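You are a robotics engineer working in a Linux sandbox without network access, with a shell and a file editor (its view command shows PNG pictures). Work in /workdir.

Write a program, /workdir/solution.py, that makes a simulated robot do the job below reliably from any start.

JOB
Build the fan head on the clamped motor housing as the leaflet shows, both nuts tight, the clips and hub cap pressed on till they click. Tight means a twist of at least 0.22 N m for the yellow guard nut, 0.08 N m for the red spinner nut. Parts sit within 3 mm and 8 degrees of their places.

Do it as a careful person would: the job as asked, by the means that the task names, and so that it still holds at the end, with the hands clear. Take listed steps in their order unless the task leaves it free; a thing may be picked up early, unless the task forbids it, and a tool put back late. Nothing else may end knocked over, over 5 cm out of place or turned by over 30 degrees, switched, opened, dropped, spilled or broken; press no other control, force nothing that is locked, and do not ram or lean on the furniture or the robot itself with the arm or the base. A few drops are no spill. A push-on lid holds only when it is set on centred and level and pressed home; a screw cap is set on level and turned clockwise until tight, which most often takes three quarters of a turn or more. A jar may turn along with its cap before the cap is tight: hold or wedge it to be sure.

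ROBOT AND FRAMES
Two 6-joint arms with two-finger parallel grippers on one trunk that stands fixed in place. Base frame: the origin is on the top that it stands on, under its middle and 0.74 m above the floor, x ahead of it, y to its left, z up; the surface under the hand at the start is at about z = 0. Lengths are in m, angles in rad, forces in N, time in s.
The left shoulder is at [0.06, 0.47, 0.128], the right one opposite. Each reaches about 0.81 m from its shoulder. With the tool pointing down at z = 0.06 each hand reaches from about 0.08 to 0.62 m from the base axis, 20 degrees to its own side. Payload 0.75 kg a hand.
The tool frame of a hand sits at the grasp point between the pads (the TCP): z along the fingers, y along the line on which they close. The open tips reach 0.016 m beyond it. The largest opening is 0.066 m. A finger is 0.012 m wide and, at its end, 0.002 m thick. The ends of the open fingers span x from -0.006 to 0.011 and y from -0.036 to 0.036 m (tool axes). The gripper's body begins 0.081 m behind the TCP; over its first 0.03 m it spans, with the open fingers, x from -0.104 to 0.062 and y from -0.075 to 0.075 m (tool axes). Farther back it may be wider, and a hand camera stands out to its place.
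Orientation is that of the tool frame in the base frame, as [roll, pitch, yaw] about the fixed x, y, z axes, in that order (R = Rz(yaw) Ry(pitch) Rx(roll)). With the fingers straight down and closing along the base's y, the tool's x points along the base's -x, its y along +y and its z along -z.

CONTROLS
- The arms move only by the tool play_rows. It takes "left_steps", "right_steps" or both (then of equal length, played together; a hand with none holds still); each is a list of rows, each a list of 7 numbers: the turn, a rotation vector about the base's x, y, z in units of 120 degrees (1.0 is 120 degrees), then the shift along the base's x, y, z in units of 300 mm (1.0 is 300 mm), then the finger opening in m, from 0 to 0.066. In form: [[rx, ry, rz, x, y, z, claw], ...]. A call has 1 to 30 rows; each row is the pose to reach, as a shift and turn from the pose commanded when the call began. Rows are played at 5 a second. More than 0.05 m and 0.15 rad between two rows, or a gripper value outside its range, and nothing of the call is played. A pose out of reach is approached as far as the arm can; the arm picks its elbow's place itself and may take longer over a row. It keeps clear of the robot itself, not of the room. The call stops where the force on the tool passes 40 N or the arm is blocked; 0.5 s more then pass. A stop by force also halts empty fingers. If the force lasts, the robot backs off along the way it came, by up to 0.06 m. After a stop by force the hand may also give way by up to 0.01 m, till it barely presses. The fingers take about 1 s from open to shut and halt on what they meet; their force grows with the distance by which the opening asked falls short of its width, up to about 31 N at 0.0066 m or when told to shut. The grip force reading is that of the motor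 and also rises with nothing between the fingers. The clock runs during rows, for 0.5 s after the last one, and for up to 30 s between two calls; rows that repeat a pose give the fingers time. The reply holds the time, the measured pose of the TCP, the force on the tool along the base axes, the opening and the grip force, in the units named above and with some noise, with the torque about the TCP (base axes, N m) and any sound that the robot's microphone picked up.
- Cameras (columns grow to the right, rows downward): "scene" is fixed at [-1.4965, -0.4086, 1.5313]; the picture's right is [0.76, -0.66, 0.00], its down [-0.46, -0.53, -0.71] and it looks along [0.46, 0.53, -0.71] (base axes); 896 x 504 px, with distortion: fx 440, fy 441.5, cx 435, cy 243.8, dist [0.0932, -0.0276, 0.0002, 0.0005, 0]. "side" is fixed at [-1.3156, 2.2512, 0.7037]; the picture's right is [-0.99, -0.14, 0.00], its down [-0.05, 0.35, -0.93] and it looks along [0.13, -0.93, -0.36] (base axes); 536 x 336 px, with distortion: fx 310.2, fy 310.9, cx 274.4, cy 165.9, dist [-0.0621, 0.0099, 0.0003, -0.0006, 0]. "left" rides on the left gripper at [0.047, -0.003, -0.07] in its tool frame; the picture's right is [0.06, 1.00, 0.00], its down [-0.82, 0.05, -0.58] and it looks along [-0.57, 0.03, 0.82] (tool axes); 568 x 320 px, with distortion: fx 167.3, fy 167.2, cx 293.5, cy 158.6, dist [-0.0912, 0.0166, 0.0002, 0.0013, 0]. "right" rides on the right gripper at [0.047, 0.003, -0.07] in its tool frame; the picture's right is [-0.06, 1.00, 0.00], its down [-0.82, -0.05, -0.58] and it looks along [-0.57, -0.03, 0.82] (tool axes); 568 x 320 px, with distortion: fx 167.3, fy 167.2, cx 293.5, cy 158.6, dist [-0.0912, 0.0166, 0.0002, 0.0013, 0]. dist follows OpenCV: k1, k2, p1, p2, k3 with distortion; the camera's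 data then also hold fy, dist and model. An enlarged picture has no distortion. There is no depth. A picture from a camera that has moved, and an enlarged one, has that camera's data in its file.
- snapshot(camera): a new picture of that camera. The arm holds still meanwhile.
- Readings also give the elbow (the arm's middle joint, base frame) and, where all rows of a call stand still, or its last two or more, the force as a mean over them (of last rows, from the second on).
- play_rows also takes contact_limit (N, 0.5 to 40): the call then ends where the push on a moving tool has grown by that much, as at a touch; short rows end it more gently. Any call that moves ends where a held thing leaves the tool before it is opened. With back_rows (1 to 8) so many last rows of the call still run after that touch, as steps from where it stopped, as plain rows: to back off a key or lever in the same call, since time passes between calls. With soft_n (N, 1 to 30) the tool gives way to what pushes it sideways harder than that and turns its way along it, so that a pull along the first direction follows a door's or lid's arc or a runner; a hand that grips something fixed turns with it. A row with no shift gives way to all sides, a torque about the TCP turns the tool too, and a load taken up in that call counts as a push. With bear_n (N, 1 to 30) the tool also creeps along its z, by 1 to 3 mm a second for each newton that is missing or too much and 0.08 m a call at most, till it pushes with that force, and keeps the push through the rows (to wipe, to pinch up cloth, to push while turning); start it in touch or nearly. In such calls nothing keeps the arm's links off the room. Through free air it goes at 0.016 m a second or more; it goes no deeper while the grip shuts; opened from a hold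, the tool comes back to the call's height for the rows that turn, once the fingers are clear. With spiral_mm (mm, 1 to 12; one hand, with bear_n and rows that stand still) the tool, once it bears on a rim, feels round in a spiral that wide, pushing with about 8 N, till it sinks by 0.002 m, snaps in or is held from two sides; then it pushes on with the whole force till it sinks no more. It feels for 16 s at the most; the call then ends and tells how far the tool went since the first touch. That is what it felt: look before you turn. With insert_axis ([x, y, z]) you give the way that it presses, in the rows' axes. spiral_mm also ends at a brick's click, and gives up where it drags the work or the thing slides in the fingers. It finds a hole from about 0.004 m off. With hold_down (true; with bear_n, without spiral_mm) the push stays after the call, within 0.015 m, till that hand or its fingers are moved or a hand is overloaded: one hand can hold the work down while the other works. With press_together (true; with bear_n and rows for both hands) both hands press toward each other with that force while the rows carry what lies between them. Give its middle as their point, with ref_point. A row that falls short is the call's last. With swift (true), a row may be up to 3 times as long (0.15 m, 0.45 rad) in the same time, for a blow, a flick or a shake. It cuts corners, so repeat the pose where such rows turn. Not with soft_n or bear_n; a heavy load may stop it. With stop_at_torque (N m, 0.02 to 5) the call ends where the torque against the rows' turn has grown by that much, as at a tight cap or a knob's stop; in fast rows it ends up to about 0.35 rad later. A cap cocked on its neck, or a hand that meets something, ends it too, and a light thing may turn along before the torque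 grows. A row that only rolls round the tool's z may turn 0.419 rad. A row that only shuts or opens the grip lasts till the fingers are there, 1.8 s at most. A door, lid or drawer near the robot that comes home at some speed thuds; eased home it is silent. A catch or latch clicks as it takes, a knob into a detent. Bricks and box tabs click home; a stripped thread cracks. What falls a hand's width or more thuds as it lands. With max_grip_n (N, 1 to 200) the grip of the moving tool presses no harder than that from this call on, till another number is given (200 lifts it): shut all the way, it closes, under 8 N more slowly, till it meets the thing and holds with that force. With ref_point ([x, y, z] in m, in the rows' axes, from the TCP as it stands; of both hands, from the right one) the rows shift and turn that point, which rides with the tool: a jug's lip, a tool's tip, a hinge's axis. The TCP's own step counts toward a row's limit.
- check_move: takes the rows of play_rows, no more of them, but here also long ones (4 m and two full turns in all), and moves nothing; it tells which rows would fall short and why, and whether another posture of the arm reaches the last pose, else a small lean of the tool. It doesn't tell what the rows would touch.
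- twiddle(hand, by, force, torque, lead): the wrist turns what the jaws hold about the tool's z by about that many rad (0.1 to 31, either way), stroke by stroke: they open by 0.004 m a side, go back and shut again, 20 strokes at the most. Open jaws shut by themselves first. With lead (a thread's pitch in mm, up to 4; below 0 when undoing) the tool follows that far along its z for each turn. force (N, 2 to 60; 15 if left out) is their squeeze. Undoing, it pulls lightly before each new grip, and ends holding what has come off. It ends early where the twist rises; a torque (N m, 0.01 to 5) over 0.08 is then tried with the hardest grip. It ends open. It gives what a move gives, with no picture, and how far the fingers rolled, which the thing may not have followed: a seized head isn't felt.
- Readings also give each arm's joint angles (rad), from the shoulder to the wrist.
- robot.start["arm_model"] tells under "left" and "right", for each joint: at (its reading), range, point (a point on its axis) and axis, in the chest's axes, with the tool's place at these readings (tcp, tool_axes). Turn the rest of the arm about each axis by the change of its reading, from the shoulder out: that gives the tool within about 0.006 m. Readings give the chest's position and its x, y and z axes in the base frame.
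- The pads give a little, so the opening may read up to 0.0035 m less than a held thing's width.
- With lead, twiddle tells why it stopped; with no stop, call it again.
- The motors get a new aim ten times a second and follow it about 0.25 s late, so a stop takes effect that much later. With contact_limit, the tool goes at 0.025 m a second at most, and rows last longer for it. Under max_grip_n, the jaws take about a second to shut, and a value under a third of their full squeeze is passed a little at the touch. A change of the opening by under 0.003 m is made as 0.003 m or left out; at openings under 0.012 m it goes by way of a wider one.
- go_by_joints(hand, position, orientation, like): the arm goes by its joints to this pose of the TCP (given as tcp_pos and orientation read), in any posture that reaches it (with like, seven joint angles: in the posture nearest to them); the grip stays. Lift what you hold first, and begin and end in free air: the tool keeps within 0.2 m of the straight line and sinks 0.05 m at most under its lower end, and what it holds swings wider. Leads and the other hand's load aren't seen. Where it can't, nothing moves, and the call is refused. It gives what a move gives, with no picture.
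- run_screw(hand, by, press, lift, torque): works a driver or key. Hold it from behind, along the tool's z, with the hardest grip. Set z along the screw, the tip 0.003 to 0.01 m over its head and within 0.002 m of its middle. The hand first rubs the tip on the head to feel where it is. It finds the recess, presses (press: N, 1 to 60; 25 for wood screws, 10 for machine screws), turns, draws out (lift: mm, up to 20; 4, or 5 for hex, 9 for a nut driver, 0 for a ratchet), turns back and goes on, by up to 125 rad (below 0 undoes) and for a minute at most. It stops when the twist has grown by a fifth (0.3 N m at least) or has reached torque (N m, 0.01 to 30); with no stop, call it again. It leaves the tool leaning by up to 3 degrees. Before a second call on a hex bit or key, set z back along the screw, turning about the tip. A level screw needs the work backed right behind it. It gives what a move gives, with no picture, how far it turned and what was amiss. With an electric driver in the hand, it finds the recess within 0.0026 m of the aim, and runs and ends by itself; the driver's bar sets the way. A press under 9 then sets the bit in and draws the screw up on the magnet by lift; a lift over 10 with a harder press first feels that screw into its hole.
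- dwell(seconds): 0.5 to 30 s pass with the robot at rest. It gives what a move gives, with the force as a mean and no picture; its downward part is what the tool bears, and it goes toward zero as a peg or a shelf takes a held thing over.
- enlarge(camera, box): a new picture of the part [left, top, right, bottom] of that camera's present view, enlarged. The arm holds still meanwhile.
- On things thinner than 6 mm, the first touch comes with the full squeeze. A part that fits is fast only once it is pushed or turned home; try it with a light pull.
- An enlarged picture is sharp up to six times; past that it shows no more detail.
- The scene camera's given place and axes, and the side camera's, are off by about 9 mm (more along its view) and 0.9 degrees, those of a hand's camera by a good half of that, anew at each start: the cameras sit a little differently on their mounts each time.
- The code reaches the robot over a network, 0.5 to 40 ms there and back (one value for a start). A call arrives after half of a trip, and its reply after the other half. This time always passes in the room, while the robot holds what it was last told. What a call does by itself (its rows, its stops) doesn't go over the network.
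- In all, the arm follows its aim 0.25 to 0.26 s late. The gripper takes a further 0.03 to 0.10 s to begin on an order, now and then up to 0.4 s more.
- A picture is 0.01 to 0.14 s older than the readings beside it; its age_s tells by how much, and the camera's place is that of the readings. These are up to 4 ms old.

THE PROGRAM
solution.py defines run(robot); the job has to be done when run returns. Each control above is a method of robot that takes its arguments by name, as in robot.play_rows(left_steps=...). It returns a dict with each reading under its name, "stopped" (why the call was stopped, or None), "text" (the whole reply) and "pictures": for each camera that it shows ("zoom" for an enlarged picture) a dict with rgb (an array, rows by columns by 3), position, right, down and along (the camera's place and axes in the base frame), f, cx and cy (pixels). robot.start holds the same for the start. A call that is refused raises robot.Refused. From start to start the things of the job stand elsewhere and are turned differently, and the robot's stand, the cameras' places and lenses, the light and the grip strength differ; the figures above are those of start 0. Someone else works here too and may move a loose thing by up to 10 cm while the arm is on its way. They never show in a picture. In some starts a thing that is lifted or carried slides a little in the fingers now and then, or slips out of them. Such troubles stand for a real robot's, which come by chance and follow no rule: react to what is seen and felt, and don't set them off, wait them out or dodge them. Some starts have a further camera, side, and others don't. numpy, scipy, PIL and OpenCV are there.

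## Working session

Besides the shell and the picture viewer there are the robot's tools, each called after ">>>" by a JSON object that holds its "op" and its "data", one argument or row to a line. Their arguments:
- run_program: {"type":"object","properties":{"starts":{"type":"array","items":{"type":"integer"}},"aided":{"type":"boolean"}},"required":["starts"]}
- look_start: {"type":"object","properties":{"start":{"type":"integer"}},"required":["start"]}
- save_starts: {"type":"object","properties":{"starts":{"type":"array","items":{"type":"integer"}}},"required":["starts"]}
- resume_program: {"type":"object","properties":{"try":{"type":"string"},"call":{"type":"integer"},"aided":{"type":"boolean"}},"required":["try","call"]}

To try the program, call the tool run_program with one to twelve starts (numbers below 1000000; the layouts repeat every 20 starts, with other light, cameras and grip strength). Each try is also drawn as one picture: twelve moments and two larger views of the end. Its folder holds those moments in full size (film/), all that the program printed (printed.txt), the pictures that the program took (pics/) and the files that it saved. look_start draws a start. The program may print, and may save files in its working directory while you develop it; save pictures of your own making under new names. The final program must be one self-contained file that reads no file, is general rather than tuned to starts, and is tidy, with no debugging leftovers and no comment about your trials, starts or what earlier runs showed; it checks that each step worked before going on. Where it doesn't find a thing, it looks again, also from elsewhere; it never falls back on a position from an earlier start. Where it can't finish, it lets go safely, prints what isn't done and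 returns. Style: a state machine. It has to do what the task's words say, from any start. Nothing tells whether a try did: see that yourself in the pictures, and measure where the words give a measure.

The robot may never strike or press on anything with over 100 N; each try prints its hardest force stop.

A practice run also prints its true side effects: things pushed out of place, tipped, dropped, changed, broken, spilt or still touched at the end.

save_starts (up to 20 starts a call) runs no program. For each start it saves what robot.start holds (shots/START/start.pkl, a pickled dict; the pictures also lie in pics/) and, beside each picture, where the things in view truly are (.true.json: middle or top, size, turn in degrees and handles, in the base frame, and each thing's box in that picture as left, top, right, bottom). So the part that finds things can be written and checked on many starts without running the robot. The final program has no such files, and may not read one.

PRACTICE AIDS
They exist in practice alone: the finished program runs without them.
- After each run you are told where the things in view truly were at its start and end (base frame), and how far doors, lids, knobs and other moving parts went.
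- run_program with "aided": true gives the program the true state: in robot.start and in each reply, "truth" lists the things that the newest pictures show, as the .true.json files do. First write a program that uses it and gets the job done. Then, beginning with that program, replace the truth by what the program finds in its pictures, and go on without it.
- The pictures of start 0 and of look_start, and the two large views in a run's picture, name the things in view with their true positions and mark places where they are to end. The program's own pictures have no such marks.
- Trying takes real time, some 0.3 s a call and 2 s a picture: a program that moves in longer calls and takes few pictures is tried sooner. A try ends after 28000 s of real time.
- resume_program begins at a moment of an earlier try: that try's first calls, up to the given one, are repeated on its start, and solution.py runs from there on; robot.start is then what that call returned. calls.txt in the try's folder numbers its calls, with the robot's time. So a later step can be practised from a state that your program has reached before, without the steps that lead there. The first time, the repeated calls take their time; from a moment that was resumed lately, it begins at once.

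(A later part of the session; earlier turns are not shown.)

```bash
cd /workdir && cat src/d_world.py src/e_arm.py
```

```text
# ---------------------------------------------------------------- what is known about arms and things

class Unknown:
    """A few numbers that the pictures are to tell, with how far off they may be at first."""

    def __init__(self, sigma):
        self.sigma = np.array(sigma, float)
        self.value = np.zeros(len(sigma))
        self.index = None


class Thing(Unknown):
    """A shape that rests near the frame `anchor`, on the bench or on the thing `base`."""

    def __init__(self, shape, anchor, base=None, shift=0.02, spin=0.2, rise=0.0002, tilt=0.001):
        super().__init__([shift, shift, rise, tilt, tilt, spin if shape.period else 1e-5])
        self.shape, self.anchor, self.base = shape, anchor, base

    @property
    def frame(self):
        own = nudged(self.anchor, self.value)
        return own if self.base is None else self.base.frame @ own

    @property
    def stack(self):
        return [self] + ([] if self.base is None else self.base.stack)

    @property
    def position(self):
        return self.frame[:3, 3]


class Calibration(Unknown):
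    """How an arm truly differs from its readings: joint offsets, camera mount, and the stand of its foot."""

    def __init__(self, start, side):
        super().__init__([0.025, 0.01, 0.01, 0.07, 0.045, 0.07] + [0.003, 0.003, 0.007, 0.005, 0.005, 0.005]
                         + [0.005, 0.005, 0.004, 0.006, 0.006])
        self.chain = Chain(start, side)
        self.drawn_mount = inverse(tool_reading(start, side)) @ camera_pose(start['pictures'][side])

    @property
    def mount(self):
        return nudged(self.drawn_mount, self.value[6:12])

    @property
    def stand(self):
        return nudged(pose(self.chain.shoulder), np.r_[self.value[12:], 0]) @ pose(-self.chain.shoulder)

    def tool(self, angles):
        return self.stand @ self.chain.forward(angles + self.value[:6])[0]

    def angles_for(self, tool, near):
        angles = self.chain.solve(inverse(self.stand) @ tool, near + self.value[:6])
        return None if angles is None else angles - self.value[:6]

    def camera(self, angles):
        """The camera's pose, and how it moves in its own axes with each of the unknowns."""
        tool, jacobian, _ = self.chain.forward(angles + self.value[:6])
        mount = self.mount
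        camera = self.stand @ tool @ mount
        back = tool[:3, :3].T
        joints = carry_step(inverse(mount)) @ np.vstack([back @ jacobian[:3], back @ jacobian[3:]])
        stand = carry_step(inverse(camera) @ pose(self.chain.shoulder))[:, :5]
        return camera, np.hstack([joints, np.eye(6), stand])


class World:
    """Weighs all sightings together to place the things and to calibrate the arms."""
    VIEW_NOISE = np.diag([0.00015] * 3 + [0.0006] * 3) ** 2
    SHAPE_NOISE = np.diag([0.0001] * 3 + [0.003] * 3) ** 2

    def __init__(self):
        self.unknowns, self.records = [], []
        self.covariance = np.zeros((0, 0))

    def admit(self, unknown):
        known, more = len(self.covariance), len(unknown.sigma)
        unknown.index = np.arange(known, known + more)
        self.unknowns.append(unknown)
        self.covariance = np.pad(self.covariance, (0, more))
        self.covariance[unknown.index, unknown.index] = unknown.sigma ** 2
        return unknown

    def doubt(self, unknown):
        return np.sqrt(self.covariance[unknown.index, unknown.index])

    def linearise(self, calibration, angles, thing):
        """The thing's frame in the camera's axes (the tool's, if there is no thing), its slopes and its noise."""
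        if thing is None:
            frame = inverse(calibration.mount)
            return frame, -carry_step(calibration.mount), calibration.index[6:12], self.SHAPE_NOISE * 0.25
        camera, slopes = calibration.camera(angles)
        back = inverse(thing.frame)
        carry = carry_step(back @ camera)
        slopes = np.hstack([-carry @ slopes, np.eye(6)] + [carry_step(back @ base.frame) for base in thing.stack[1:]])
        index = np.concatenate([unknown.index for unknown in (calibration, *thing.stack)])
        return inverse(back @ camera), slopes, index, carry @ self.VIEW_NOISE @ carry.T + self.SHAPE_NOISE

    def expect(self, view, thing):
        """Where the view should show the thing, and how uncertain that is."""
        frame, slopes, index, noise = self.linearise(view.calibration, view.angles, thing)
        return frame, slopes @ self.covariance[np.ix_(index, index)] @ slopes.T + noise

    def expect_at(self, view, frame, shift, spin):
        """The same for a new thing at `frame`, which this very view hints at to within `shift`."""
        camera, slopes = view.calibration.camera(view.angles)
        frame = inverse(camera) @ frame
        slopes, index = carry_step(inverse(frame)) @ slopes, view.calibration.index
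        spread = slopes @ self.covariance[np.ix_(index, index)] @ slopes.T + np.diag([1, 1, 0.001, 0.005, 0.005, spin]) ** 2
        across = np.linalg.svd(inverse(frame)[None, :3, 3])[2][1:] @ np.eye(3, 6)
        gain = spread @ across.T @ np.linalg.inv(across @ spread @ across.T + shift ** 2 * np.eye(2))
        spread = spread - gain @ across @ spread
        return frame, (spread + spread.T) / 2

    def record(self, sighting, thing):
        view = sighting.view
        noise = self.linearise(view.calibration, view.angles, thing)[3]
        soften = np.linalg.inv(np.eye(6) + sighting.information @ noise)
        self.records.append((view.calibration, view.angles, thing, sighting.frame,
                             soften @ sighting.information, soften @ sighting.pull))

    def solve(self):
        sigma = np.concatenate([unknown.sigma for unknown in self.unknowns])
        for attempt in range(6):
            hessian = np.diag(sigma ** -2.0)
            gradient = -np.concatenate([unknown.value for unknown in self.unknowns]) / sigma ** 2
            for calibration, angles, thing, seen, information, pull in self.records:
                frame, slopes, index, _ = self.linearise(calibration, angles, thing)
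                miss = step_between(frame, seen)
                weight = 1 / (1 + miss @ information @ miss / 40) if attempt else 1.0
                hessian[np.ix_(index, index)] += weight * slopes.T @ information @ slopes
                gradient[index] += weight * slopes.T @ (information @ miss + pull)
            self.covariance = np.linalg.inv(hessian * sigma * sigma[:, None]) * sigma * sigma[:, None]
            step = self.covariance @ gradient
            for unknown in self.unknowns:
                unknown.value += step[unknown.index]
            if attempt and np.abs(step).max() < 0.002:
                break

# ---------------------------------------------------------------- moving an arm

class Trouble(Exception):
    """A step did not go as it should."""


def tool_pose(position, facing, lean=0.0):
    """The fingers point down, or lean out by `lean` the way that the camera is facing."""
    return pose(position, pointing_down(facing) @ turn([0, -lean, 0]))


def raised(frame, height):
    return pose(UP * height) @ frame


class Arm:
    """One arm: moves the true tool to true poses in spite of soft, sticking joints."""
    OPEN = 0.066
    UPPER, FORE, HAND, CROOK = 0.306, 0.300, 0.200, 0.197     # links, and the upper arm's bend (rad)
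    REACH = 0.596           # shoulder to wrist
    BEHIND = 0.025          # how far the upper arm may swing out beyond its foot
    STIFFNESS = np.array([43.0, 265.0, 227.0, 10.0, 37.0, 10.0]) * 0.8      # N m per rad
    AIM_NOISE = np.diag([0.0007] * 3 + [0.002] * 3) ** 2

    def __init__(self, robot, side, world):
        self.robot, self.side = robot, side
        self.calibration = world.admit(Calibration(robot.start, side))
        self.chain = self.calibration.chain
        self.lens = View(robot.start['pictures'][side], self.calibration)
        self.lens.rgb, self.heard = None, ''
        self.note(robot.start)
        self.opening, self.held = self.OPEN, None
        # Two sags and six frictions, learnt on the way together with the error of the commanded pose.
        self.give = np.array([0.052, 0.017, 0.0018, 0.032, 0.009, 0.003, 0.0038, 0.0022])
        self.doubt = np.diag(np.r_[[0.003] * 3, [0.006] * 3, 0.12 * self.give[:2], 0.25 * self.give[2:]]) ** 2
        self.commanded = self.chain.forward(self.command(self.angles))[0]

    def note(self, reply):
        rough = np.array(reply[self.side + '_joint angles'])[JOINTS]
        exact = self.chain.solve(tool_reading(reply, self.side), rough)
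        self.angles = rough if exact is None or np.abs(exact - rough).max() > 0.01 else exact
        self.width = reply[self.side + '_grip_width']
        self.twist = reply[self.side + '_wrist_torque'][2]
        self.heard += str(reply.get('heard') or '')
        self.lens.angles, self.lens.opening = self.angles, self.width

    @property
    def tool(self):
        return self.calibration.tool(self.angles)

    # ------------------------------------------------------------ postures

    def polar(self, tool):
        """A tool pose as distance, bearing and height from the shoulder, roll and tilt."""
        x, y = tool[:2, 3] - self.chain.shoulder[:2]
        bearing = math.atan2(y, x)
        axes = turn(-UP * bearing) @ tool[:3, :3]
        tilt = np.cross(-UP, axes[:, 2])
        tilt *= math.asin(min(1.0, length(tilt))) / max(length(tilt), 1e-9)
        roll = yaw_of(turn(-tilt) @ axes @ pointing_down(0).T)
        return np.array([math.hypot(x, y), bearing, tool[2, 3], roll, tilt[0], tilt[1]])

    def from_polar(self, values):
        distance, bearing, height, roll = values[:4]
        position = self.chain.shoulder * [1, 1, 0] + heading(bearing) * distance + UP * height
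        return pose(position, turn(UP * bearing) @ turn([values[4], values[5], 0]) @ pointing_down(roll))

    def stretch(self, tool):
        """How far the wrist is from the shoulder, and how far the upper arm swings out sideways behind it."""
        wrist = tool[:3, 3] - self.HAND * tool[:3, 2] - self.chain.shoulder
        reach = length(wrist)
        cosine = (self.UPPER ** 2 + reach ** 2 - self.FORE ** 2) / (2 * self.UPPER * reach)
        rise = math.asin(wrist[2] / reach) + math.acos(min(1.0, cosine)) + self.CROOK
        return reach, self.UPPER * math.cos(rise) * wrist[1] / length(wrist[:2]) * np.sign(self.chain.shoulder[1])

    def strain(self, tool):
        """How awkward a pose is; infinite if the arm cannot take it."""
        reach, behind = self.stretch(tool)
        if not 0.19 < reach < self.REACH or behind > self.BEHIND + 0.02:
            return math.inf
        roll = abs(self.polar(tool)[3])
        if roll > 2.75:
            return math.inf
        return (max(0, reach - 0.56) / 0.03) ** 2 + (max(0, 0.3 - reach) / 0.1) ** 2 + (max(0, behind) / 0.03) ** 2 + 0.08 * roll ** 2

    def eased(self, tool):
        """The pose, leant as little as brings it within reach and keeps the upper arm in."""
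        values = self.polar(tool)
        for _ in range(70):
            reach, behind = self.stretch(tool)
            if reach < self.REACH and behind < self.BEHIND:
                break
            values[5] += -0.01 if reach > 0.5 else 0.01
            tool = self.from_polar(values)
        return tool

    def sweep(self, first, second, stride=0.035):
        """Poses from `first` (left out) to `second`, swept round the shoulder."""
        start, change = self.polar(first), self.polar(second) - self.polar(first)
        way = max(length(change[:3] * [1, start[0], 1]), 0.25 * (abs(change[1] + change[3]) + length(change[4:])))
        count = max(1, math.ceil(way / stride))
        return [self.from_polar(start + change * i / count) for i in range(1, count + 1)]

    # ------------------------------------------------------------ commands

    def slack(self, angles):
        """What `give` is multiplied by to tell each joint's sag and friction in this posture."""
        points = self.chain.forward(angles)[2][:, :2]
        lever = length(points[4] - points[1])
        sag, friction = np.zeros((2, 6, 8))
        sag[1, 0], sag[2, 1] = lever, length(points[4] - points[2])
        friction[:, 2:] = np.diag([1, lever + 0.156, 1, 1, 1, 1])
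        return sag, friction

    def command(self, angles, ways=np.zeros(6)):
        """The command that leaves the joints at `angles` when they come there in the given directions."""
        sag, friction = self.slack(angles)
        return angles - sag @ self.give + ways * (friction @ self.give)

    def play(self, commands, opening, **options):
        """Plays commanded joint angles as rows; tells whether the robot played them to the end."""
        poses, last = [], self.commanded
        for command in commands:
            tool = self.chain.forward(command)[0]
            shift, spin = tool[:3, 3] - last[:3, 3], turn_vector(tool[:3, :3] @ last[:3, :3].T)
            parts = max(1, math.ceil(max(length(shift) / 0.048, length(spin) / 0.145)))
            poses += [pose(last[:3, 3] + shift * i / parts, turn(spin * i / parts) @ last[:3, :3]) for i in range(1, parts + 1)]
            last = tool
        while poses:
            count = min(len(poses), 20 if 30 < len(poses) < 40 else 30)
            batch, poses, origin = poses[:count], poses[count:], self.commanded
            rows = [[*(turn_vector(tool[:3, :3] @ origin[:3, :3].T) / (2 * math.pi / 3)),
                     *((tool[:3, 3] - origin[:3, 3]) / 0.3), opening] for tool in batch]
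            reply = self.robot.play_rows(**{self.side + '_steps': np.array(rows).tolist()}, **options)
            self.note(reply)
            self.commanded, self.opening = batch[-1], opening
            if reply['stopped'] or any('out of reach' in key for key in reply):
                self.lose_command()
                return False
        return True

    def lose_command(self):
        """The robot has changed its aim by itself."""
        self.commanded = self.chain.forward(self.angles)[0]
        self.doubt[:6, :6] += np.diag([0.004] * 3 + [0.01] * 3) ** 2

    def track(self, path, opening=None, free=True):
        """Takes the joints through `path`, each led by its friction, and leaves them at ease."""
        path = np.array([self.angles, *path])
        ways = np.clip(np.diff(path, axis=0) * (len(path) - 1) / 0.0008, -1, 1)
        commands = [self.command(angles, way) for angles, way in zip(path[:-1], [ways[0], *ways])]
        commands += [self.command(path[-1] + left * (path[-2] - path[-1]), ways[-1]) for left in (0.4, 0.1, 0, 0)]
        done = self.play(commands + [self.command(path[-1])], self.opening if opening is None else opening)
        if done and free:
            self.learn(path, ways[-1])
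        return done

    def learn(self, path, ways):
        """Refines sag, friction and the commanded pose from how far the joints ended off their aim."""
        tool, jacobian, _ = self.chain.forward(path[-1])
        sag, friction = self.slack(path[-1])
        back = np.linalg.inv(jacobian)
        slopes = np.hstack([back[:, :3], back[:, 3:] @ tool[:3, :3], sag - ways[:, None] * friction])
        stuck = (np.abs(ways) < 1) | (np.abs(path[-1] - path[max(0, len(path) - 4)]) < 0.003)
        noise = back @ self.AIM_NOISE @ back.T + np.diag(0.0004 + stuck * 2 * (friction @ self.give)) ** 2
        travel = min(np.abs(path[-1] - path[0]).max(), 1.0)
        self.doubt[:6, :6] += np.diag([0.0001 + 0.0005 * travel] * 3 + [0.0002 + 0.0015 * travel] * 3) ** 2
        misses = self.angles - path[-1]
        weights = np.linalg.inv(slopes @ self.doubt @ slopes.T + noise)
        gain = self.doubt @ slopes.T @ weights / max(1.0, misses @ weights @ misses / 40)
        step = gain @ misses
        self.doubt -= gain @ slopes @ self.doubt
        self.commanded = pose(self.commanded[:3, 3] + step[:3], self.commanded[:3, :3] @ turn(step[3:6]))
        self.give = np.maximum(self.give + step[6:], 0.0005)

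    def follow(self, tools, **options):
        path = [self.angles]
        for tool in tools:
            path.append(self.calibration.angles_for(tool, path[-1]))
            if path[-1] is None:
                raise Trouble(f'the {self.side} arm cannot reach a place on its way')
        return self.track(path[1:], **options)

    def glide(self, tool, stride=0.01, **options):
        return self.follow(self.sweep(self.tool, tool, stride), **options)

    def trim(self, goal, point, within=0.0003):
        """With the wrist alone, brings a point that rides with the tool right above its place at `goal`."""
        for _ in range(5):
            tool = self.tool
            miss = np.r_[(apply(goal, point) - apply(tool, point))[:2], turn_vector(goal[:3, :3] @ tool[:3, :3].T)[2]]
            if length(miss * [1, 1, 0.1]) < within:
                break
            jacobian = self.chain.forward(self.angles + self.calibration.value[:6])[1][:, 3:]
            slopes = np.vstack([(jacobian[:3] - cross_matrix(tool[:3, :3] @ point) @ jacobian[3:])[:2], jacobian[5]])
            self.track([self.angles + np.r_[0, 0, 0, np.clip(np.linalg.solve(slopes, miss), -0.03, 0.03)]])

    def push(self, force):
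        """Bears down with about this force from where the hand is; 0 leaves it at ease."""
        bend = self.chain.forward(self.angles)[1][2] * -force / self.STIFFNESS
        return self.play([self.command(self.angles + bend)] * 2, self.opening)

    def roll(self, angle, drop=0.0, **options):
        """Turns the last joint to `angle` while the shoulder lets the hand sink by `drop`."""
        change = np.array([0, -drop / self.chain.forward(self.angles)[1][2, 1], 0, 0, 0, angle - self.angles[5]])
        count = max(1, math.ceil(abs(change[5]) / 0.14))
        ways = np.sign(change) * [0, 0.7, 0, 0, 0, 1]
        return self.play([self.command(self.angles + change * i / count, ways) for i in range(1, count + 1)], self.opening, **options)

    def wind(self, angle):
        """Winds the last joint's command on by a small angle; tells the twist that resists."""
        self.play([self.chain.solve(self.commanded, self.angles) + np.eye(6)[5] * angle] * 2, self.opening)
        return self.twist

    def set_fingers(self, opening):
        reply = self.robot.play_rows(**{self.side + '_steps': [[0.0] * 6 + [opening]] * 3})
        self.opening = opening
        self.note(reply)

    # ------------------------------------------------------------ pictures

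    def picture(self, box=None):
        if box is None:
            picture = self.robot.snapshot(camera=self.side)['pictures'][self.side]
        else:
            picture = self.robot.enlarge(camera=self.side, box=[float(edge) for edge in box])['pictures']['zoom']
        exact = self.chain.solve(camera_pose(picture) @ inverse(self.calibration.drawn_mount), self.angles)
        return View(picture, self.calibration, self.angles if exact is None else exact, self.width)

    def close_up(self, pixels, zoom=6.0):
        """A picture, enlarged by `zoom` at most, that takes in the given pixels."""
        size = np.array([self.lens.width, self.lens.height], float)
        low, high = np.clip(pixels.min(0), 0, size), np.clip(pixels.max(0), 0, size)
        span = size * np.clip((1.08 * (high - low) / size).max(), 1 / np.clip(zoom, 1, 6), 1)
        corner = np.clip((low + high - span) / 2, 0, size - span)
        return self.picture(np.r_[corner, corner + span])
```

```bash
cd /workdir && cat src/c_fit.py src/f_bench.py src/g_eyes.py
```

```text
# ---------------------------------------------------------------- fitting shapes to pictures

def colour_map(rgb, kind):
    """Per pixel, how much there is of what an edge of this kind encloses."""
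    if kind == 'white':
        return np.log(rgb[..., 2] + 25)
    if kind == 'bright':
        return np.log(rgb.sum(-1) / 3 + 20) * 1.5
    if kind == 'dark':
        return -np.log(rgb.max(-1) + 15)
    if kind == 'pale':
        return colour_map(rgb, 'grey') * np.clip((rgb.min(-1) - 50) / 35, 0, 1) * np.clip(2 - 2 * colour_map(rgb, 'teal'), 0, 1)
    red, green, blue = np.moveaxis(rgb / (rgb.sum(-1, keepdims=True) + 15), -1, 0)
    amount, low, high = {
        'blue': lambda: (blue - np.maximum(red, green), -0.05, 0.16),
        'teal': lambda: (np.minimum(green, blue) - red, -0.08, 0.12),
        'red': lambda: (red - green - 1.5 * np.abs(green - blue), 0.06, 0.34),
        'grey': lambda: (blue - red, -0.19, -0.05),
        'yellow': lambda: (np.minimum(red, green) - blue, 0.11, 0.26),
        'brass': lambda: (np.minimum(red, green) - blue, 0.10, 0.24)}[kind]()
    return np.clip((amount - low) / (high - low), 0, 1)


class Edges:
    """The edge points of a shape that a view should show, with the shape at `frame` in the camera's axes."""

    def __init__(self, view, shape, frame, hiders=()):
        eye = inverse(frame)[:3, 3]
        outline = Outline(eye)
        shape.draw(outline)
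        points, along, outward, kinds, seen = outline.arrays()
        spots = apply(frame, points)
        seen = seen & ~behind_cylinders(shape.solids, eye, points)
        self.drawn = int(seen.sum())
        seen &= spots[:, 2] > 0.4 * np.abs(spots[:, :2]).max(1)
        for hider in hiders:
            seen &= ~hider(spots)
        self.index = np.flatnonzero(seen & view.inside(view.project(spots), 4))
        self.points, self.kinds = points[self.index], kinds[self.index]
        self.pixels = view.project(spots[self.index])
        tangent = view.project(apply(frame, self.points + along[self.index] * 1e-4)) - self.pixels
        normal = tangent[:, ::-1] * [1, -1] / (np.linalg.norm(tangent, axis=1)[:, None] + 1e-12)
        outer = view.project(apply(frame, self.points + outward[self.index] * 1e-4)) - self.pixels
        self.normals = normal * np.where(np.sum(normal * outer, 1) < 0, -1, 1)[:, None]
        self.motion = np.stack([view.project(apply(nudged(frame, step * 1e-4), self.points)) - self.pixels
                                for step in np.eye(6)], -1) / 1e-4
        self.slopes = np.einsum('ij,ijk->ik', self.normals, self.motion)

    def __len__(self):
        return len(self.index)

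    def agreement(self, view, steps, blur):
        """For each candidate step of the shape, how well the picture's edges lie under the outline."""
        total = np.zeros(len(steps))
        for kind in set(self.kinds):
            mine = self.kinds == kind
            image = view.smoothed(kind, blur)
            spots = self.pixels[mine] + np.einsum('ijk,lk->lij', self.motion[mine], steps)
            reach = self.normals[mine] * max(1.5, 1.2 * blur)
            drop = view.sample(spots - reach, image) - view.sample(spots + reach, image)
            total += (np.tanh(drop / 0.3) * view.inside(spots)).sum(1)
        return total / len(self)

    def locate(self, view, reach):
        """Offsets along the normals at which the picture has these edges, and which were found."""
        offsets = np.arange(-reach - 4, reach + 4.01, 0.5)
        across = self.normals[:, ::-1] * [1, -1]
        spots = self.pixels[:, None] + offsets[:, None] * self.normals[:, None]
        profiles = sum(view.sample(spots + shift * across[:, None]) for shift in (-1.5, -0.5, 0.5, 1.5)) / 4
        amounts = np.zeros(profiles.shape[:2])
        for kind in set(self.kinds):
            amounts[self.kinds == kind] = colour_map(profiles[self.kinds == kind], kind)
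        drops = amounts[:, 5:-11] - amounts[:, 11:-5]
        best = np.argmax(np.tanh(drops / 0.6) * np.exp(-0.35 * (offsets[8:-8] / reach) ** 2), 1)
        rows = np.arange(len(self))
        window = profiles[rows[:, None], best[:, None] + np.arange(17)]
        contrast = window[:, 3] - window[:, 13]
        levels = np.einsum('ijk,ik->ij', window, contrast)
        slope = (levels[:, :-2] - levels[:, 2:])[:, 3:12]
        weight = np.maximum(slope - 0.5 * slope.max(1, keepdims=True), 0) + 1e-9
        found = (drops[rows, best] > 0.1) & (best > 0) & (best < drops.shape[1] - 1)
        return offsets[8 + best] + weight @ np.arange(-2, 2.01, 0.5) / weight.sum(1), found


class Sighting:
    """A shape fitted to one view: its frame in the camera's axes, and what the edges tell about it."""

    def __init__(self, view, shape, guess, spread, hiders=()):
        self.view, self.shape, self.frame = view, shape, guess
        self.share, self.count, self.drawn = 0.0, 0, 0
        self.information, self.pull = np.zeros((6, 6)), np.zeros(6)
        self.search(spread, hiders)
        self.refine(guess, np.linalg.inv(spread + 1e-12 * np.eye(6)), hiders)

    @property
    def convincing(self):
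        return self.share > 0.55 and self.count >= 14

    @property
    def certain(self):
        """Good enough to tell a thing that was not known to be there."""
        return self.share > 0.65 and self.count > 0.4 * self.drawn

    def search(self, spread, hiders):
        """Coarse to fine, along the few motions that shift the outline most."""
        for _ in range(6):
            edges = Edges(self.view, self.shape, self.frame, hiders)
            if len(edges) < 6:
                return
            root = np.linalg.cholesky(spread + 1e-14 * np.eye(6))
            _, sizes, modes = np.linalg.svd(edges.slopes @ root / math.sqrt(len(edges)), full_matrices=False)
            if sizes[0] < 0.8:
                return
            blur = 1.0
            while np.prod(2 * np.floor(3 * sizes / blur) + 1) > 4000:
                blur *= math.sqrt(2)
            ticks = [np.arange(-(3 * size // blur), 3 * size // blur + 1) * blur / max(size, 1e-9) for size in sizes]
            grid = np.stack(np.meshgrid(*ticks), -1).reshape(-1, 6)
            grid = grid[np.sum(grid ** 2, 1) <= 11]
            steps = grid @ modes @ root.T
            score = edges.agreement(self.view, steps, blur) - 0.004 * np.sum(grid ** 2, 1)
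            self.frame = nudged(self.frame, steps[np.argmax(score)])
            if blur == 1.0:
                return
            left = root @ modes.T * np.minimum(1, 0.8 * blur / np.maximum(sizes, 1e-9))
            spread = left @ left.T

    def refine(self, guess, stiffness, hiders):
        for reach, tolerance in ((5, 3.0), (3, 2.0), (3, 1.5), (2.5, 1.5)):
            edges = Edges(self.view, self.shape, self.frame, hiders)
            if len(edges) < 6:
                return
            offsets, found = edges.locate(self.view, reach)
            so_far, step = step_between(guess, self.frame), np.zeros(6)
            for _ in range(4):
                misses = offsets - edges.slopes @ step
                weights = found * np.maximum(1 - (misses / tolerance) ** 2, 0) ** 2
                weighted = edges.slopes.T * weights / EDGE_NOISE ** 2 * min(1.0, 60 / len(edges))
                information = weighted @ edges.slopes
                step = np.linalg.solve(information + stiffness, weighted @ offsets - stiffness @ so_far)
            self.frame = nudged(self.frame, step)
        misses = offsets - edges.slopes @ step
        good = found & (np.abs(misses) < 1.2)
        self.edges, self.offsets, self.good = edges, offsets, good
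        self.count, self.share, self.drawn = int(good.sum()), float(good.mean()), edges.drawn
        self.information, self.pull = information, weighted @ misses


class Chart:
    """The bench top seen from above, for finding where a picture hints at a shape."""
    CELL = 0.003
    X, Y = np.meshgrid(np.arange(0.02, 0.72, CELL), np.arange(-0.56, 0.56, CELL), indexing='ij')

    def __init__(self, view, cue, hiders):
        spots = apply(inverse(view.camera), np.c_[self.X.ravel(), self.Y.ravel(), np.full(self.X.size, cue.height)])
        pixels = view.project(spots)
        seen = (spots[:, 2] > 0.5 * np.abs(spots[:, :2]).max(1)) & view.inside(pixels)
        for hider in hiders:
            seen[seen] = ~hider(spots[seen])
        seen = seen.reshape(self.X.shape).astype(np.float32)
        amount = view.sample(pixels.reshape(*self.X.shape, 2), view.smoothed(cue.kind, 0.5)) * seen
        ticks = np.arange(-84, 85) * self.CELL
        self.score = np.zeros(self.X.shape)
        for area, weight in cue.stencil(*np.meshgrid(ticks, ticks, indexing='ij')):
            kernel = (area / area.sum()).astype(np.float32)
            cover, total = (cv2.filter2D(image, -1, kernel, borderType=cv2.BORDER_CONSTANT) for image in (seen, amount))
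            self.score += np.where(cover > 0.5, weight * total / np.maximum(cover, 0.5), -1)

    def peaks(self, apart, least=0.22):
        """The best places, best first."""
        score = self.score.copy()
        while score.max() > least:
            best = np.unravel_index(np.argmax(score), score.shape)
            yield self.X[best], self.Y[best]
            score[np.hypot(self.X - self.X[best], self.Y - self.Y[best]) < apart] = 0

# ---------------------------------------------------------------- the bench: what is on it, and ways across it

class Part:
    """One thing on the bench; `thing` is where it rests, and None while it is held or not found."""

    def __init__(self, shape, base=None):
        self.shape, self.base, self.thing = shape, base, None
        self.place = shape.fit and level_pose(0, 0, shape.fit.z, shape.fit.yaw)
        self.mounted = base is None
        self.last_seen = None

    @property
    def seat(self):
        """Where it is to end."""
        frame = self.thing.frame if self.mounted else self.base.seat @ self.place
        return level_pose(*frame[:3, 3], yaw_of(frame))


class Held:
    """A part in a hand, kept in the camera's axes."""

    def __init__(self, part, arm):
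        self.part, self.shape, self.calibration = part, part.shape, arm.calibration
        self.in_camera = inverse(arm.lens.camera) @ part.thing.frame

    @property
    def in_tool(self):
        return self.calibration.mount @ self.in_camera

    def hull(self):
        return apply(self.in_tool, [(x + ring * math.cos(angle), y + ring * math.sin(angle), low)
                                    for x, y, radius, low, _ in self.shape.bulk for ring in np.arange(radius, 0, -0.02)
                                    for angle in np.linspace(0, 2 * math.pi, 3 + int(ring / 0.004), endpoint=False)])


def obstacle(shape, frame):
    return shape, inverse(frame)


def clearance(points, obstacles):
    gap = 0.1
    low, high = points.min(0), points.max(0)
    for shape, back in obstacles:
        middle = -back[:3, :3].T @ back[:3, 3]
        near = box_distance(np.maximum(low - middle, middle - high)[:2]) < 1.3 * shape.size + 0.04
        if near and low[2] < middle[2] + shape.top + 0.04:
            gap = min(gap, shape.distance(apply(back, points)).min())
    return gap


def headroom(points, obstacles):
    """The least gap that the points leave to the obstacles as they go straight up."""
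    return clearance(np.vstack([points + UP * height for height in np.arange(0.015, 0.13, 0.015)]), obstacles)


class Bench:
    ROOM = 0.02     # kept between a travelling hand and everything else

    def __init__(self, robot, parts):
        self.world = World()
        self.arms = [Arm(robot, side, self.world) for side in ('left', 'right')]
        self.parts = parts

    def put(self, part, frame, **doubts):
        part.thing = self.world.admit(Thing(part.shape, frame, **doubts))

    @staticmethod
    def forget(part):
        if part.thing:
            part.last_seen, part.thing = part.thing.position, None

    def obstacles(self, *but):
        known = [part for part in self.parts if part.thing and part not in but]
        return [obstacle(Stand(), np.eye(4))] + [obstacle(part.shape, part.thing.frame) for part in known]

    @staticmethod
    def hull(arm, opening=0.0):
        points = Fingers(max(opening, arm.width)).hull()
        return points if arm.held is None else np.vstack([points, arm.held.hull()])

    def viewpoint(self, arm, target, height, facing=None, slant=0.42):
        """An easy pose from which the camera sees the point `target`, the finger tips `height` above it."""
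        bearing = arm.polar(pose(target))[1]
        obstacles, hull = self.obstacles(), self.hull(arm)
        options = []
        for extra in (0, 0.03, 0.06, 0.1):
            for swing in np.arange(-2.4, 2.5, 0.4):
                back = heading(bearing + swing) * (math.tan(slant) * (0.086 + height + extra) - 0.047)
                upright = tool_pose(target - back + UP * (height + extra + Fingers.tip), bearing + swing)
                tool = arm.eased(upright)
                gap = clearance(apply(tool, hull), obstacles)
                wish = 0 if facing is None else 3 * wrap(bearing + swing - facing) ** 2
                lean = length(step_between(upright, tool)[3:])
                options.append((arm.strain(tool) + wish + 30 * extra + 20 * lean ** 2 + 1000 * max(0, self.ROOM - gap), tool))
        return min(options, key=lambda option: option[0])[1]

    def travel(self, arm, goal, opening=None):
        """Takes the hand up, across and down to `goal`, high enough to clear loose parts wherever they are."""
        start, obstacles, hull = arm.tool, self.obstacles(), self.hull(arm, opening or 0.0)
        loose = [part for part in self.parts if not (part.mounted and part.thing) and not (arm.held and arm.held.part is part)]
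        clutter = max([0.02] + [min(part.shape.top, 0.09) for part in loose])
        best = (-math.inf, None)
        for height in np.arange(min(start[2, 3], goal[2, 3]), 0.36, 0.02):
            first, last = (raised(tool, max(0, height - tool[2, 3])) for tool in (start, goal))
            for pull in (0, 0.06, 0.12):
                steps = [arm.polar(tool) for tool in [first, *arm.sweep(first, last)]]
                for i, values in enumerate(steps):
                    values[0] -= pull * math.sin(math.pi * i / (len(steps) - 1))
                across = [arm.eased(arm.from_polar(values)) for values in steps]
                gaps = [min(points[:, 2].min() - clutter, clearance(points, obstacles))
                        for points in (apply(tool, hull) for tool in across)]
                merit = min(min(gaps), self.ROOM) - 0.005 * pull
                if merit > best[0] and all(arm.stretch(tool)[0] < arm.REACH + 0.002 for tool in across):
                    best = (merit, first, across, last)
                if min(gaps) >= self.ROOM or min(gaps[0], gaps[-1]) == min(gaps):
                    break
            if best[0] > self.ROOM - 0.001:
                break
        if best[0] < 0.004:
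            raise Trouble(f'the {arm.side} arm has no free way')
        _, first, across, last = best
        up = [arm.eased(tool) for tool in arm.sweep(start, first, 0.02)[:-1]]
        down = [arm.eased(tool) for tool in arm.sweep(last, goal, 0.02)[:-1]] + [goal] if last[2, 3] > goal[2, 3] else []
        if not arm.follow(up + across[not first[2, 3] > start[2, 3]:] + down, opening=opening):
            raise Trouble(f'the {arm.side} arm was stopped on its way')

    def park(self, arm):
        place = arm.chain.shoulder * [1, 0.9, 0] + [0.26, 0, 0.21]
        if length(arm.tool[:3, 3] - place) > 0.03:
            self.travel(arm, tool_pose(place, 0.0))

    def make_way(self, arm):
        for other in self.arms:
            if other is not arm:
                self.park(other)

# ---------------------------------------------------------------- looking

class Eyes:
    """Finds and measures things with the hand cameras."""
    # Lookouts of the left hand (x, y, facing, lean), mirrored for the right; they are tried a round at a time.
    LOOKOUTS = [[(0.27, 0.10, 0.0, 0.5), (0.20, 0.20, 0.0, 0.0), (0.37, 0.27, 0.0, 0.0), (0.30, 0.10, -1.57, 0.0)],
                [(0.30, 0.32, 1.4, 0.0), (0.22, 0.30, -1.57, 0.0), (0.36, 0.10, 0.0, 0.15), (0.25, 0.16, -0.4, 0.65)]]
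    LOOKOUT_HEIGHT = 0.28

    def __init__(self, bench):
        self.bench, self.world = bench, bench.world

    def hiders(self, arm, view, subject, margin=0.0):
        """Tests for the points, in the camera's axes, that the fingers, a held part or other things hide."""
        camera = view.camera
        blocks = [(Fingers(view.opening), arm.calibration.mount, 0.0006 + margin / 2)]
        blocks += [(shape, back @ camera, margin) for shape, back in self.bench.obstacles(subject)]
        if arm.held and arm.held.part is not subject:
            blocks.append((arm.held.shape, inverse(arm.held.in_camera), margin))
        return [lambda spots, shape=shape, back=back, extra=extra: shape.hide(back[:3, 3], apply(back, spots), extra)
                for shape, back, extra in blocks]

    def sight(self, arm, part, guesses):
        """Fits the part to one new close-up, from each guess (its frame in the camera's axes, and the spread)."""
        hiders, pixels = self.hiders(arm, arm.lens, part), []
        for frame, spread in guesses:
            edges = Edges(arm.lens, part.shape, frame, hiders)
            play = 2.5 * np.sqrt(np.einsum('ijk,kl,ijl->ij', edges.motion, spread, edges.motion)) + 3
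            pixels += [edges.pixels - play, edges.pixels + play] * (len(edges) >= 10)
        if not pixels:
            return []
        zoom = EDGE_NOISE * length(guesses[0][0][:3, 3]) / arm.lens.focal[0] / part.shape.rough
        view = arm.close_up(np.vstack(pixels), zoom)
        hiders = self.hiders(arm, view, part)
        sightings = [Sighting(view, part.shape, frame, spread, hiders) for frame, spread in guesses]
        return [sighting for sighting in sightings if sighting.convincing]

    def record(self, sighting, thing):
        self.world.record(sighting, thing)
        self.world.solve()

    def look(self, arm, part):
        """Measures a resting part from where the hand is; tells whether it was seen where it should be."""
        sightings = self.sight(arm, part, [self.world.expect(arm.lens, part.thing)])
        if sightings:
            self.record(sightings[0], part.thing)
        return bool(sightings)

    def look_at_fingers(self, arm):
        """Finds how the camera sits on the hand."""
        frame, spread = self.world.expect(arm.lens, None)
        fingers = Fingers(arm.width)
        pixels = Edges(arm.lens, fingers, frame).pixels
        sighting = Sighting(arm.close_up(np.vstack([pixels - 12, pixels + 12])), fingers, frame, spread)
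        if sighting.convincing:
            self.record(sighting, None)
        return sighting.convincing

    def regard(self, arm, fresh=False):
        """Measures the held part anew: it has either stayed as it was, or slid or swung between the pads."""
        held = arm.held
        carry = carry_step(inverse(held.in_tool) @ pose((0.003, 0, Fingers.tip - held.shape.hold.depth / 2)))
        stayed = [0.0008, 0.0008, 0.0005, 0.005, 0.005, 0.015] if fresh else [0.0002] * 3 + [0.004] * 3
        slid = [0.002, 0.0004, 0.002, held.shape.hold.sag, 0.08, 0.03]
        sightings = self.sight(arm, held.part, [(held.in_camera, carry @ np.diag(sigma) ** 2 @ carry.T) for sigma in (stayed, slid)])
        if sightings:
            held.in_camera = sightings[-1 if sightings[-1].share > sightings[0].share + 0.1 else 0].frame
        return bool(sightings)

    def spot(self, arm, view, part):
        """Looks closely at the places where a whole picture hints at the part; tells whether one of them is it."""
        shape, others = part.shape, self.bench.obstacles(part)
        chart = Chart(view, shape.cue, self.hiders(arm, view, part, 0.004))
        places = (place for place in chart.peaks(np.clip(shape.size, 0.02, 0.06))
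                  if clearance(np.array([[*place, 0.005]]), others) > 0.002)
        turns = math.ceil((shape.period or 0) / 0.36) or 1
        for x, y in itertools.islice(places, 3):
            frames = [level_pose(x, y, 0, (shape.period or 0) * (i - turns // 2) / turns) for i in range(turns)]
            sightings = self.sight(arm, part, [self.world.expect_at(arm.lens, frame, 0.002 + 0.06 * shape.size, 0.1) for frame in frames])
            best = max(sightings, key=lambda sighting: sighting.share * sighting.count, default=None)
            if best and best.certain:
                seen = best.view.camera @ best.frame
                eye = best.view.camera[:3, 3]
                foot = eye + (seen[:3, 3] - eye) * eye[2] / (eye[2] - seen[2, 3])
                self.bench.put(part, level_pose(*foot, yaw_of(seen)), shift=0.05)
                self.record(best, part.thing)
                return True
        return False

    def lookouts(self, near):
        """Arms and poses to search from; those round the point `near` come first."""
        if near is not None:
            target = near * [1, 1, 0]
            arm = min(self.bench.arms, key=lambda arm: length(target - arm.chain.shoulder))
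            for swing in (0.0, 1.5, -1.5):
                yield arm, self.bench.viewpoint(arm, target, 0.2, arm.polar(pose(target))[1] + swing, slant=0.2)
        arms = sorted(self.bench.arms, key=lambda arm: abs(arm.tool[1, 3]))
        for lookouts in self.LOOKOUTS:
            for arm in arms:
                side = np.sign(arm.chain.shoulder[1])
                for x, y, facing, lean in lookouts:
                    yield arm, arm.eased(tool_pose((x, side * y, self.LOOKOUT_HEIGHT), side * facing, lean))
            arms.reverse()

    def search(self, parts):
        """Looks from one place after another till all these parts are found."""
        for arm, tool in self.lookouts(parts[0].last_seen):
            self.bench.make_way(arm)
            self.bench.travel(arm, tool, opening=arm.OPEN)
            view, missed = arm.picture(), set()
            for part in parts:
                if part.thing is None and part.shape.name not in missed and not self.spot(arm, view, part):
                    missed.add(part.shape.name)
            if not missed:
                return
        raise Trouble('not found: ' + ', '.join(sorted(missed)))

    def calibrate(self, arm, housing, guards):
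        """Looks at the housing and the nearest guard from several sides, which tells how the arm truly stands."""
        guard = min(guards, key=lambda part: length(part.thing.position - arm.chain.shoulder))
        self.bench.make_way(arm)
        seen = 0
        for part, height, swing in ((guard, 0.15, 0), (housing, 0.12, -0.9), (housing, 0.08, 0.9), (guard, 0.11, 1.2), (guard, 0.11, -1.2)):
            target = part.thing.position + UP * part.shape.top / 2
            self.bench.travel(arm, self.bench.viewpoint(arm, target, height, arm.polar(pose(target))[1] + swing))
            seen += self.look(arm, guard) + self.look(arm, housing)
        return seen >= 5
```

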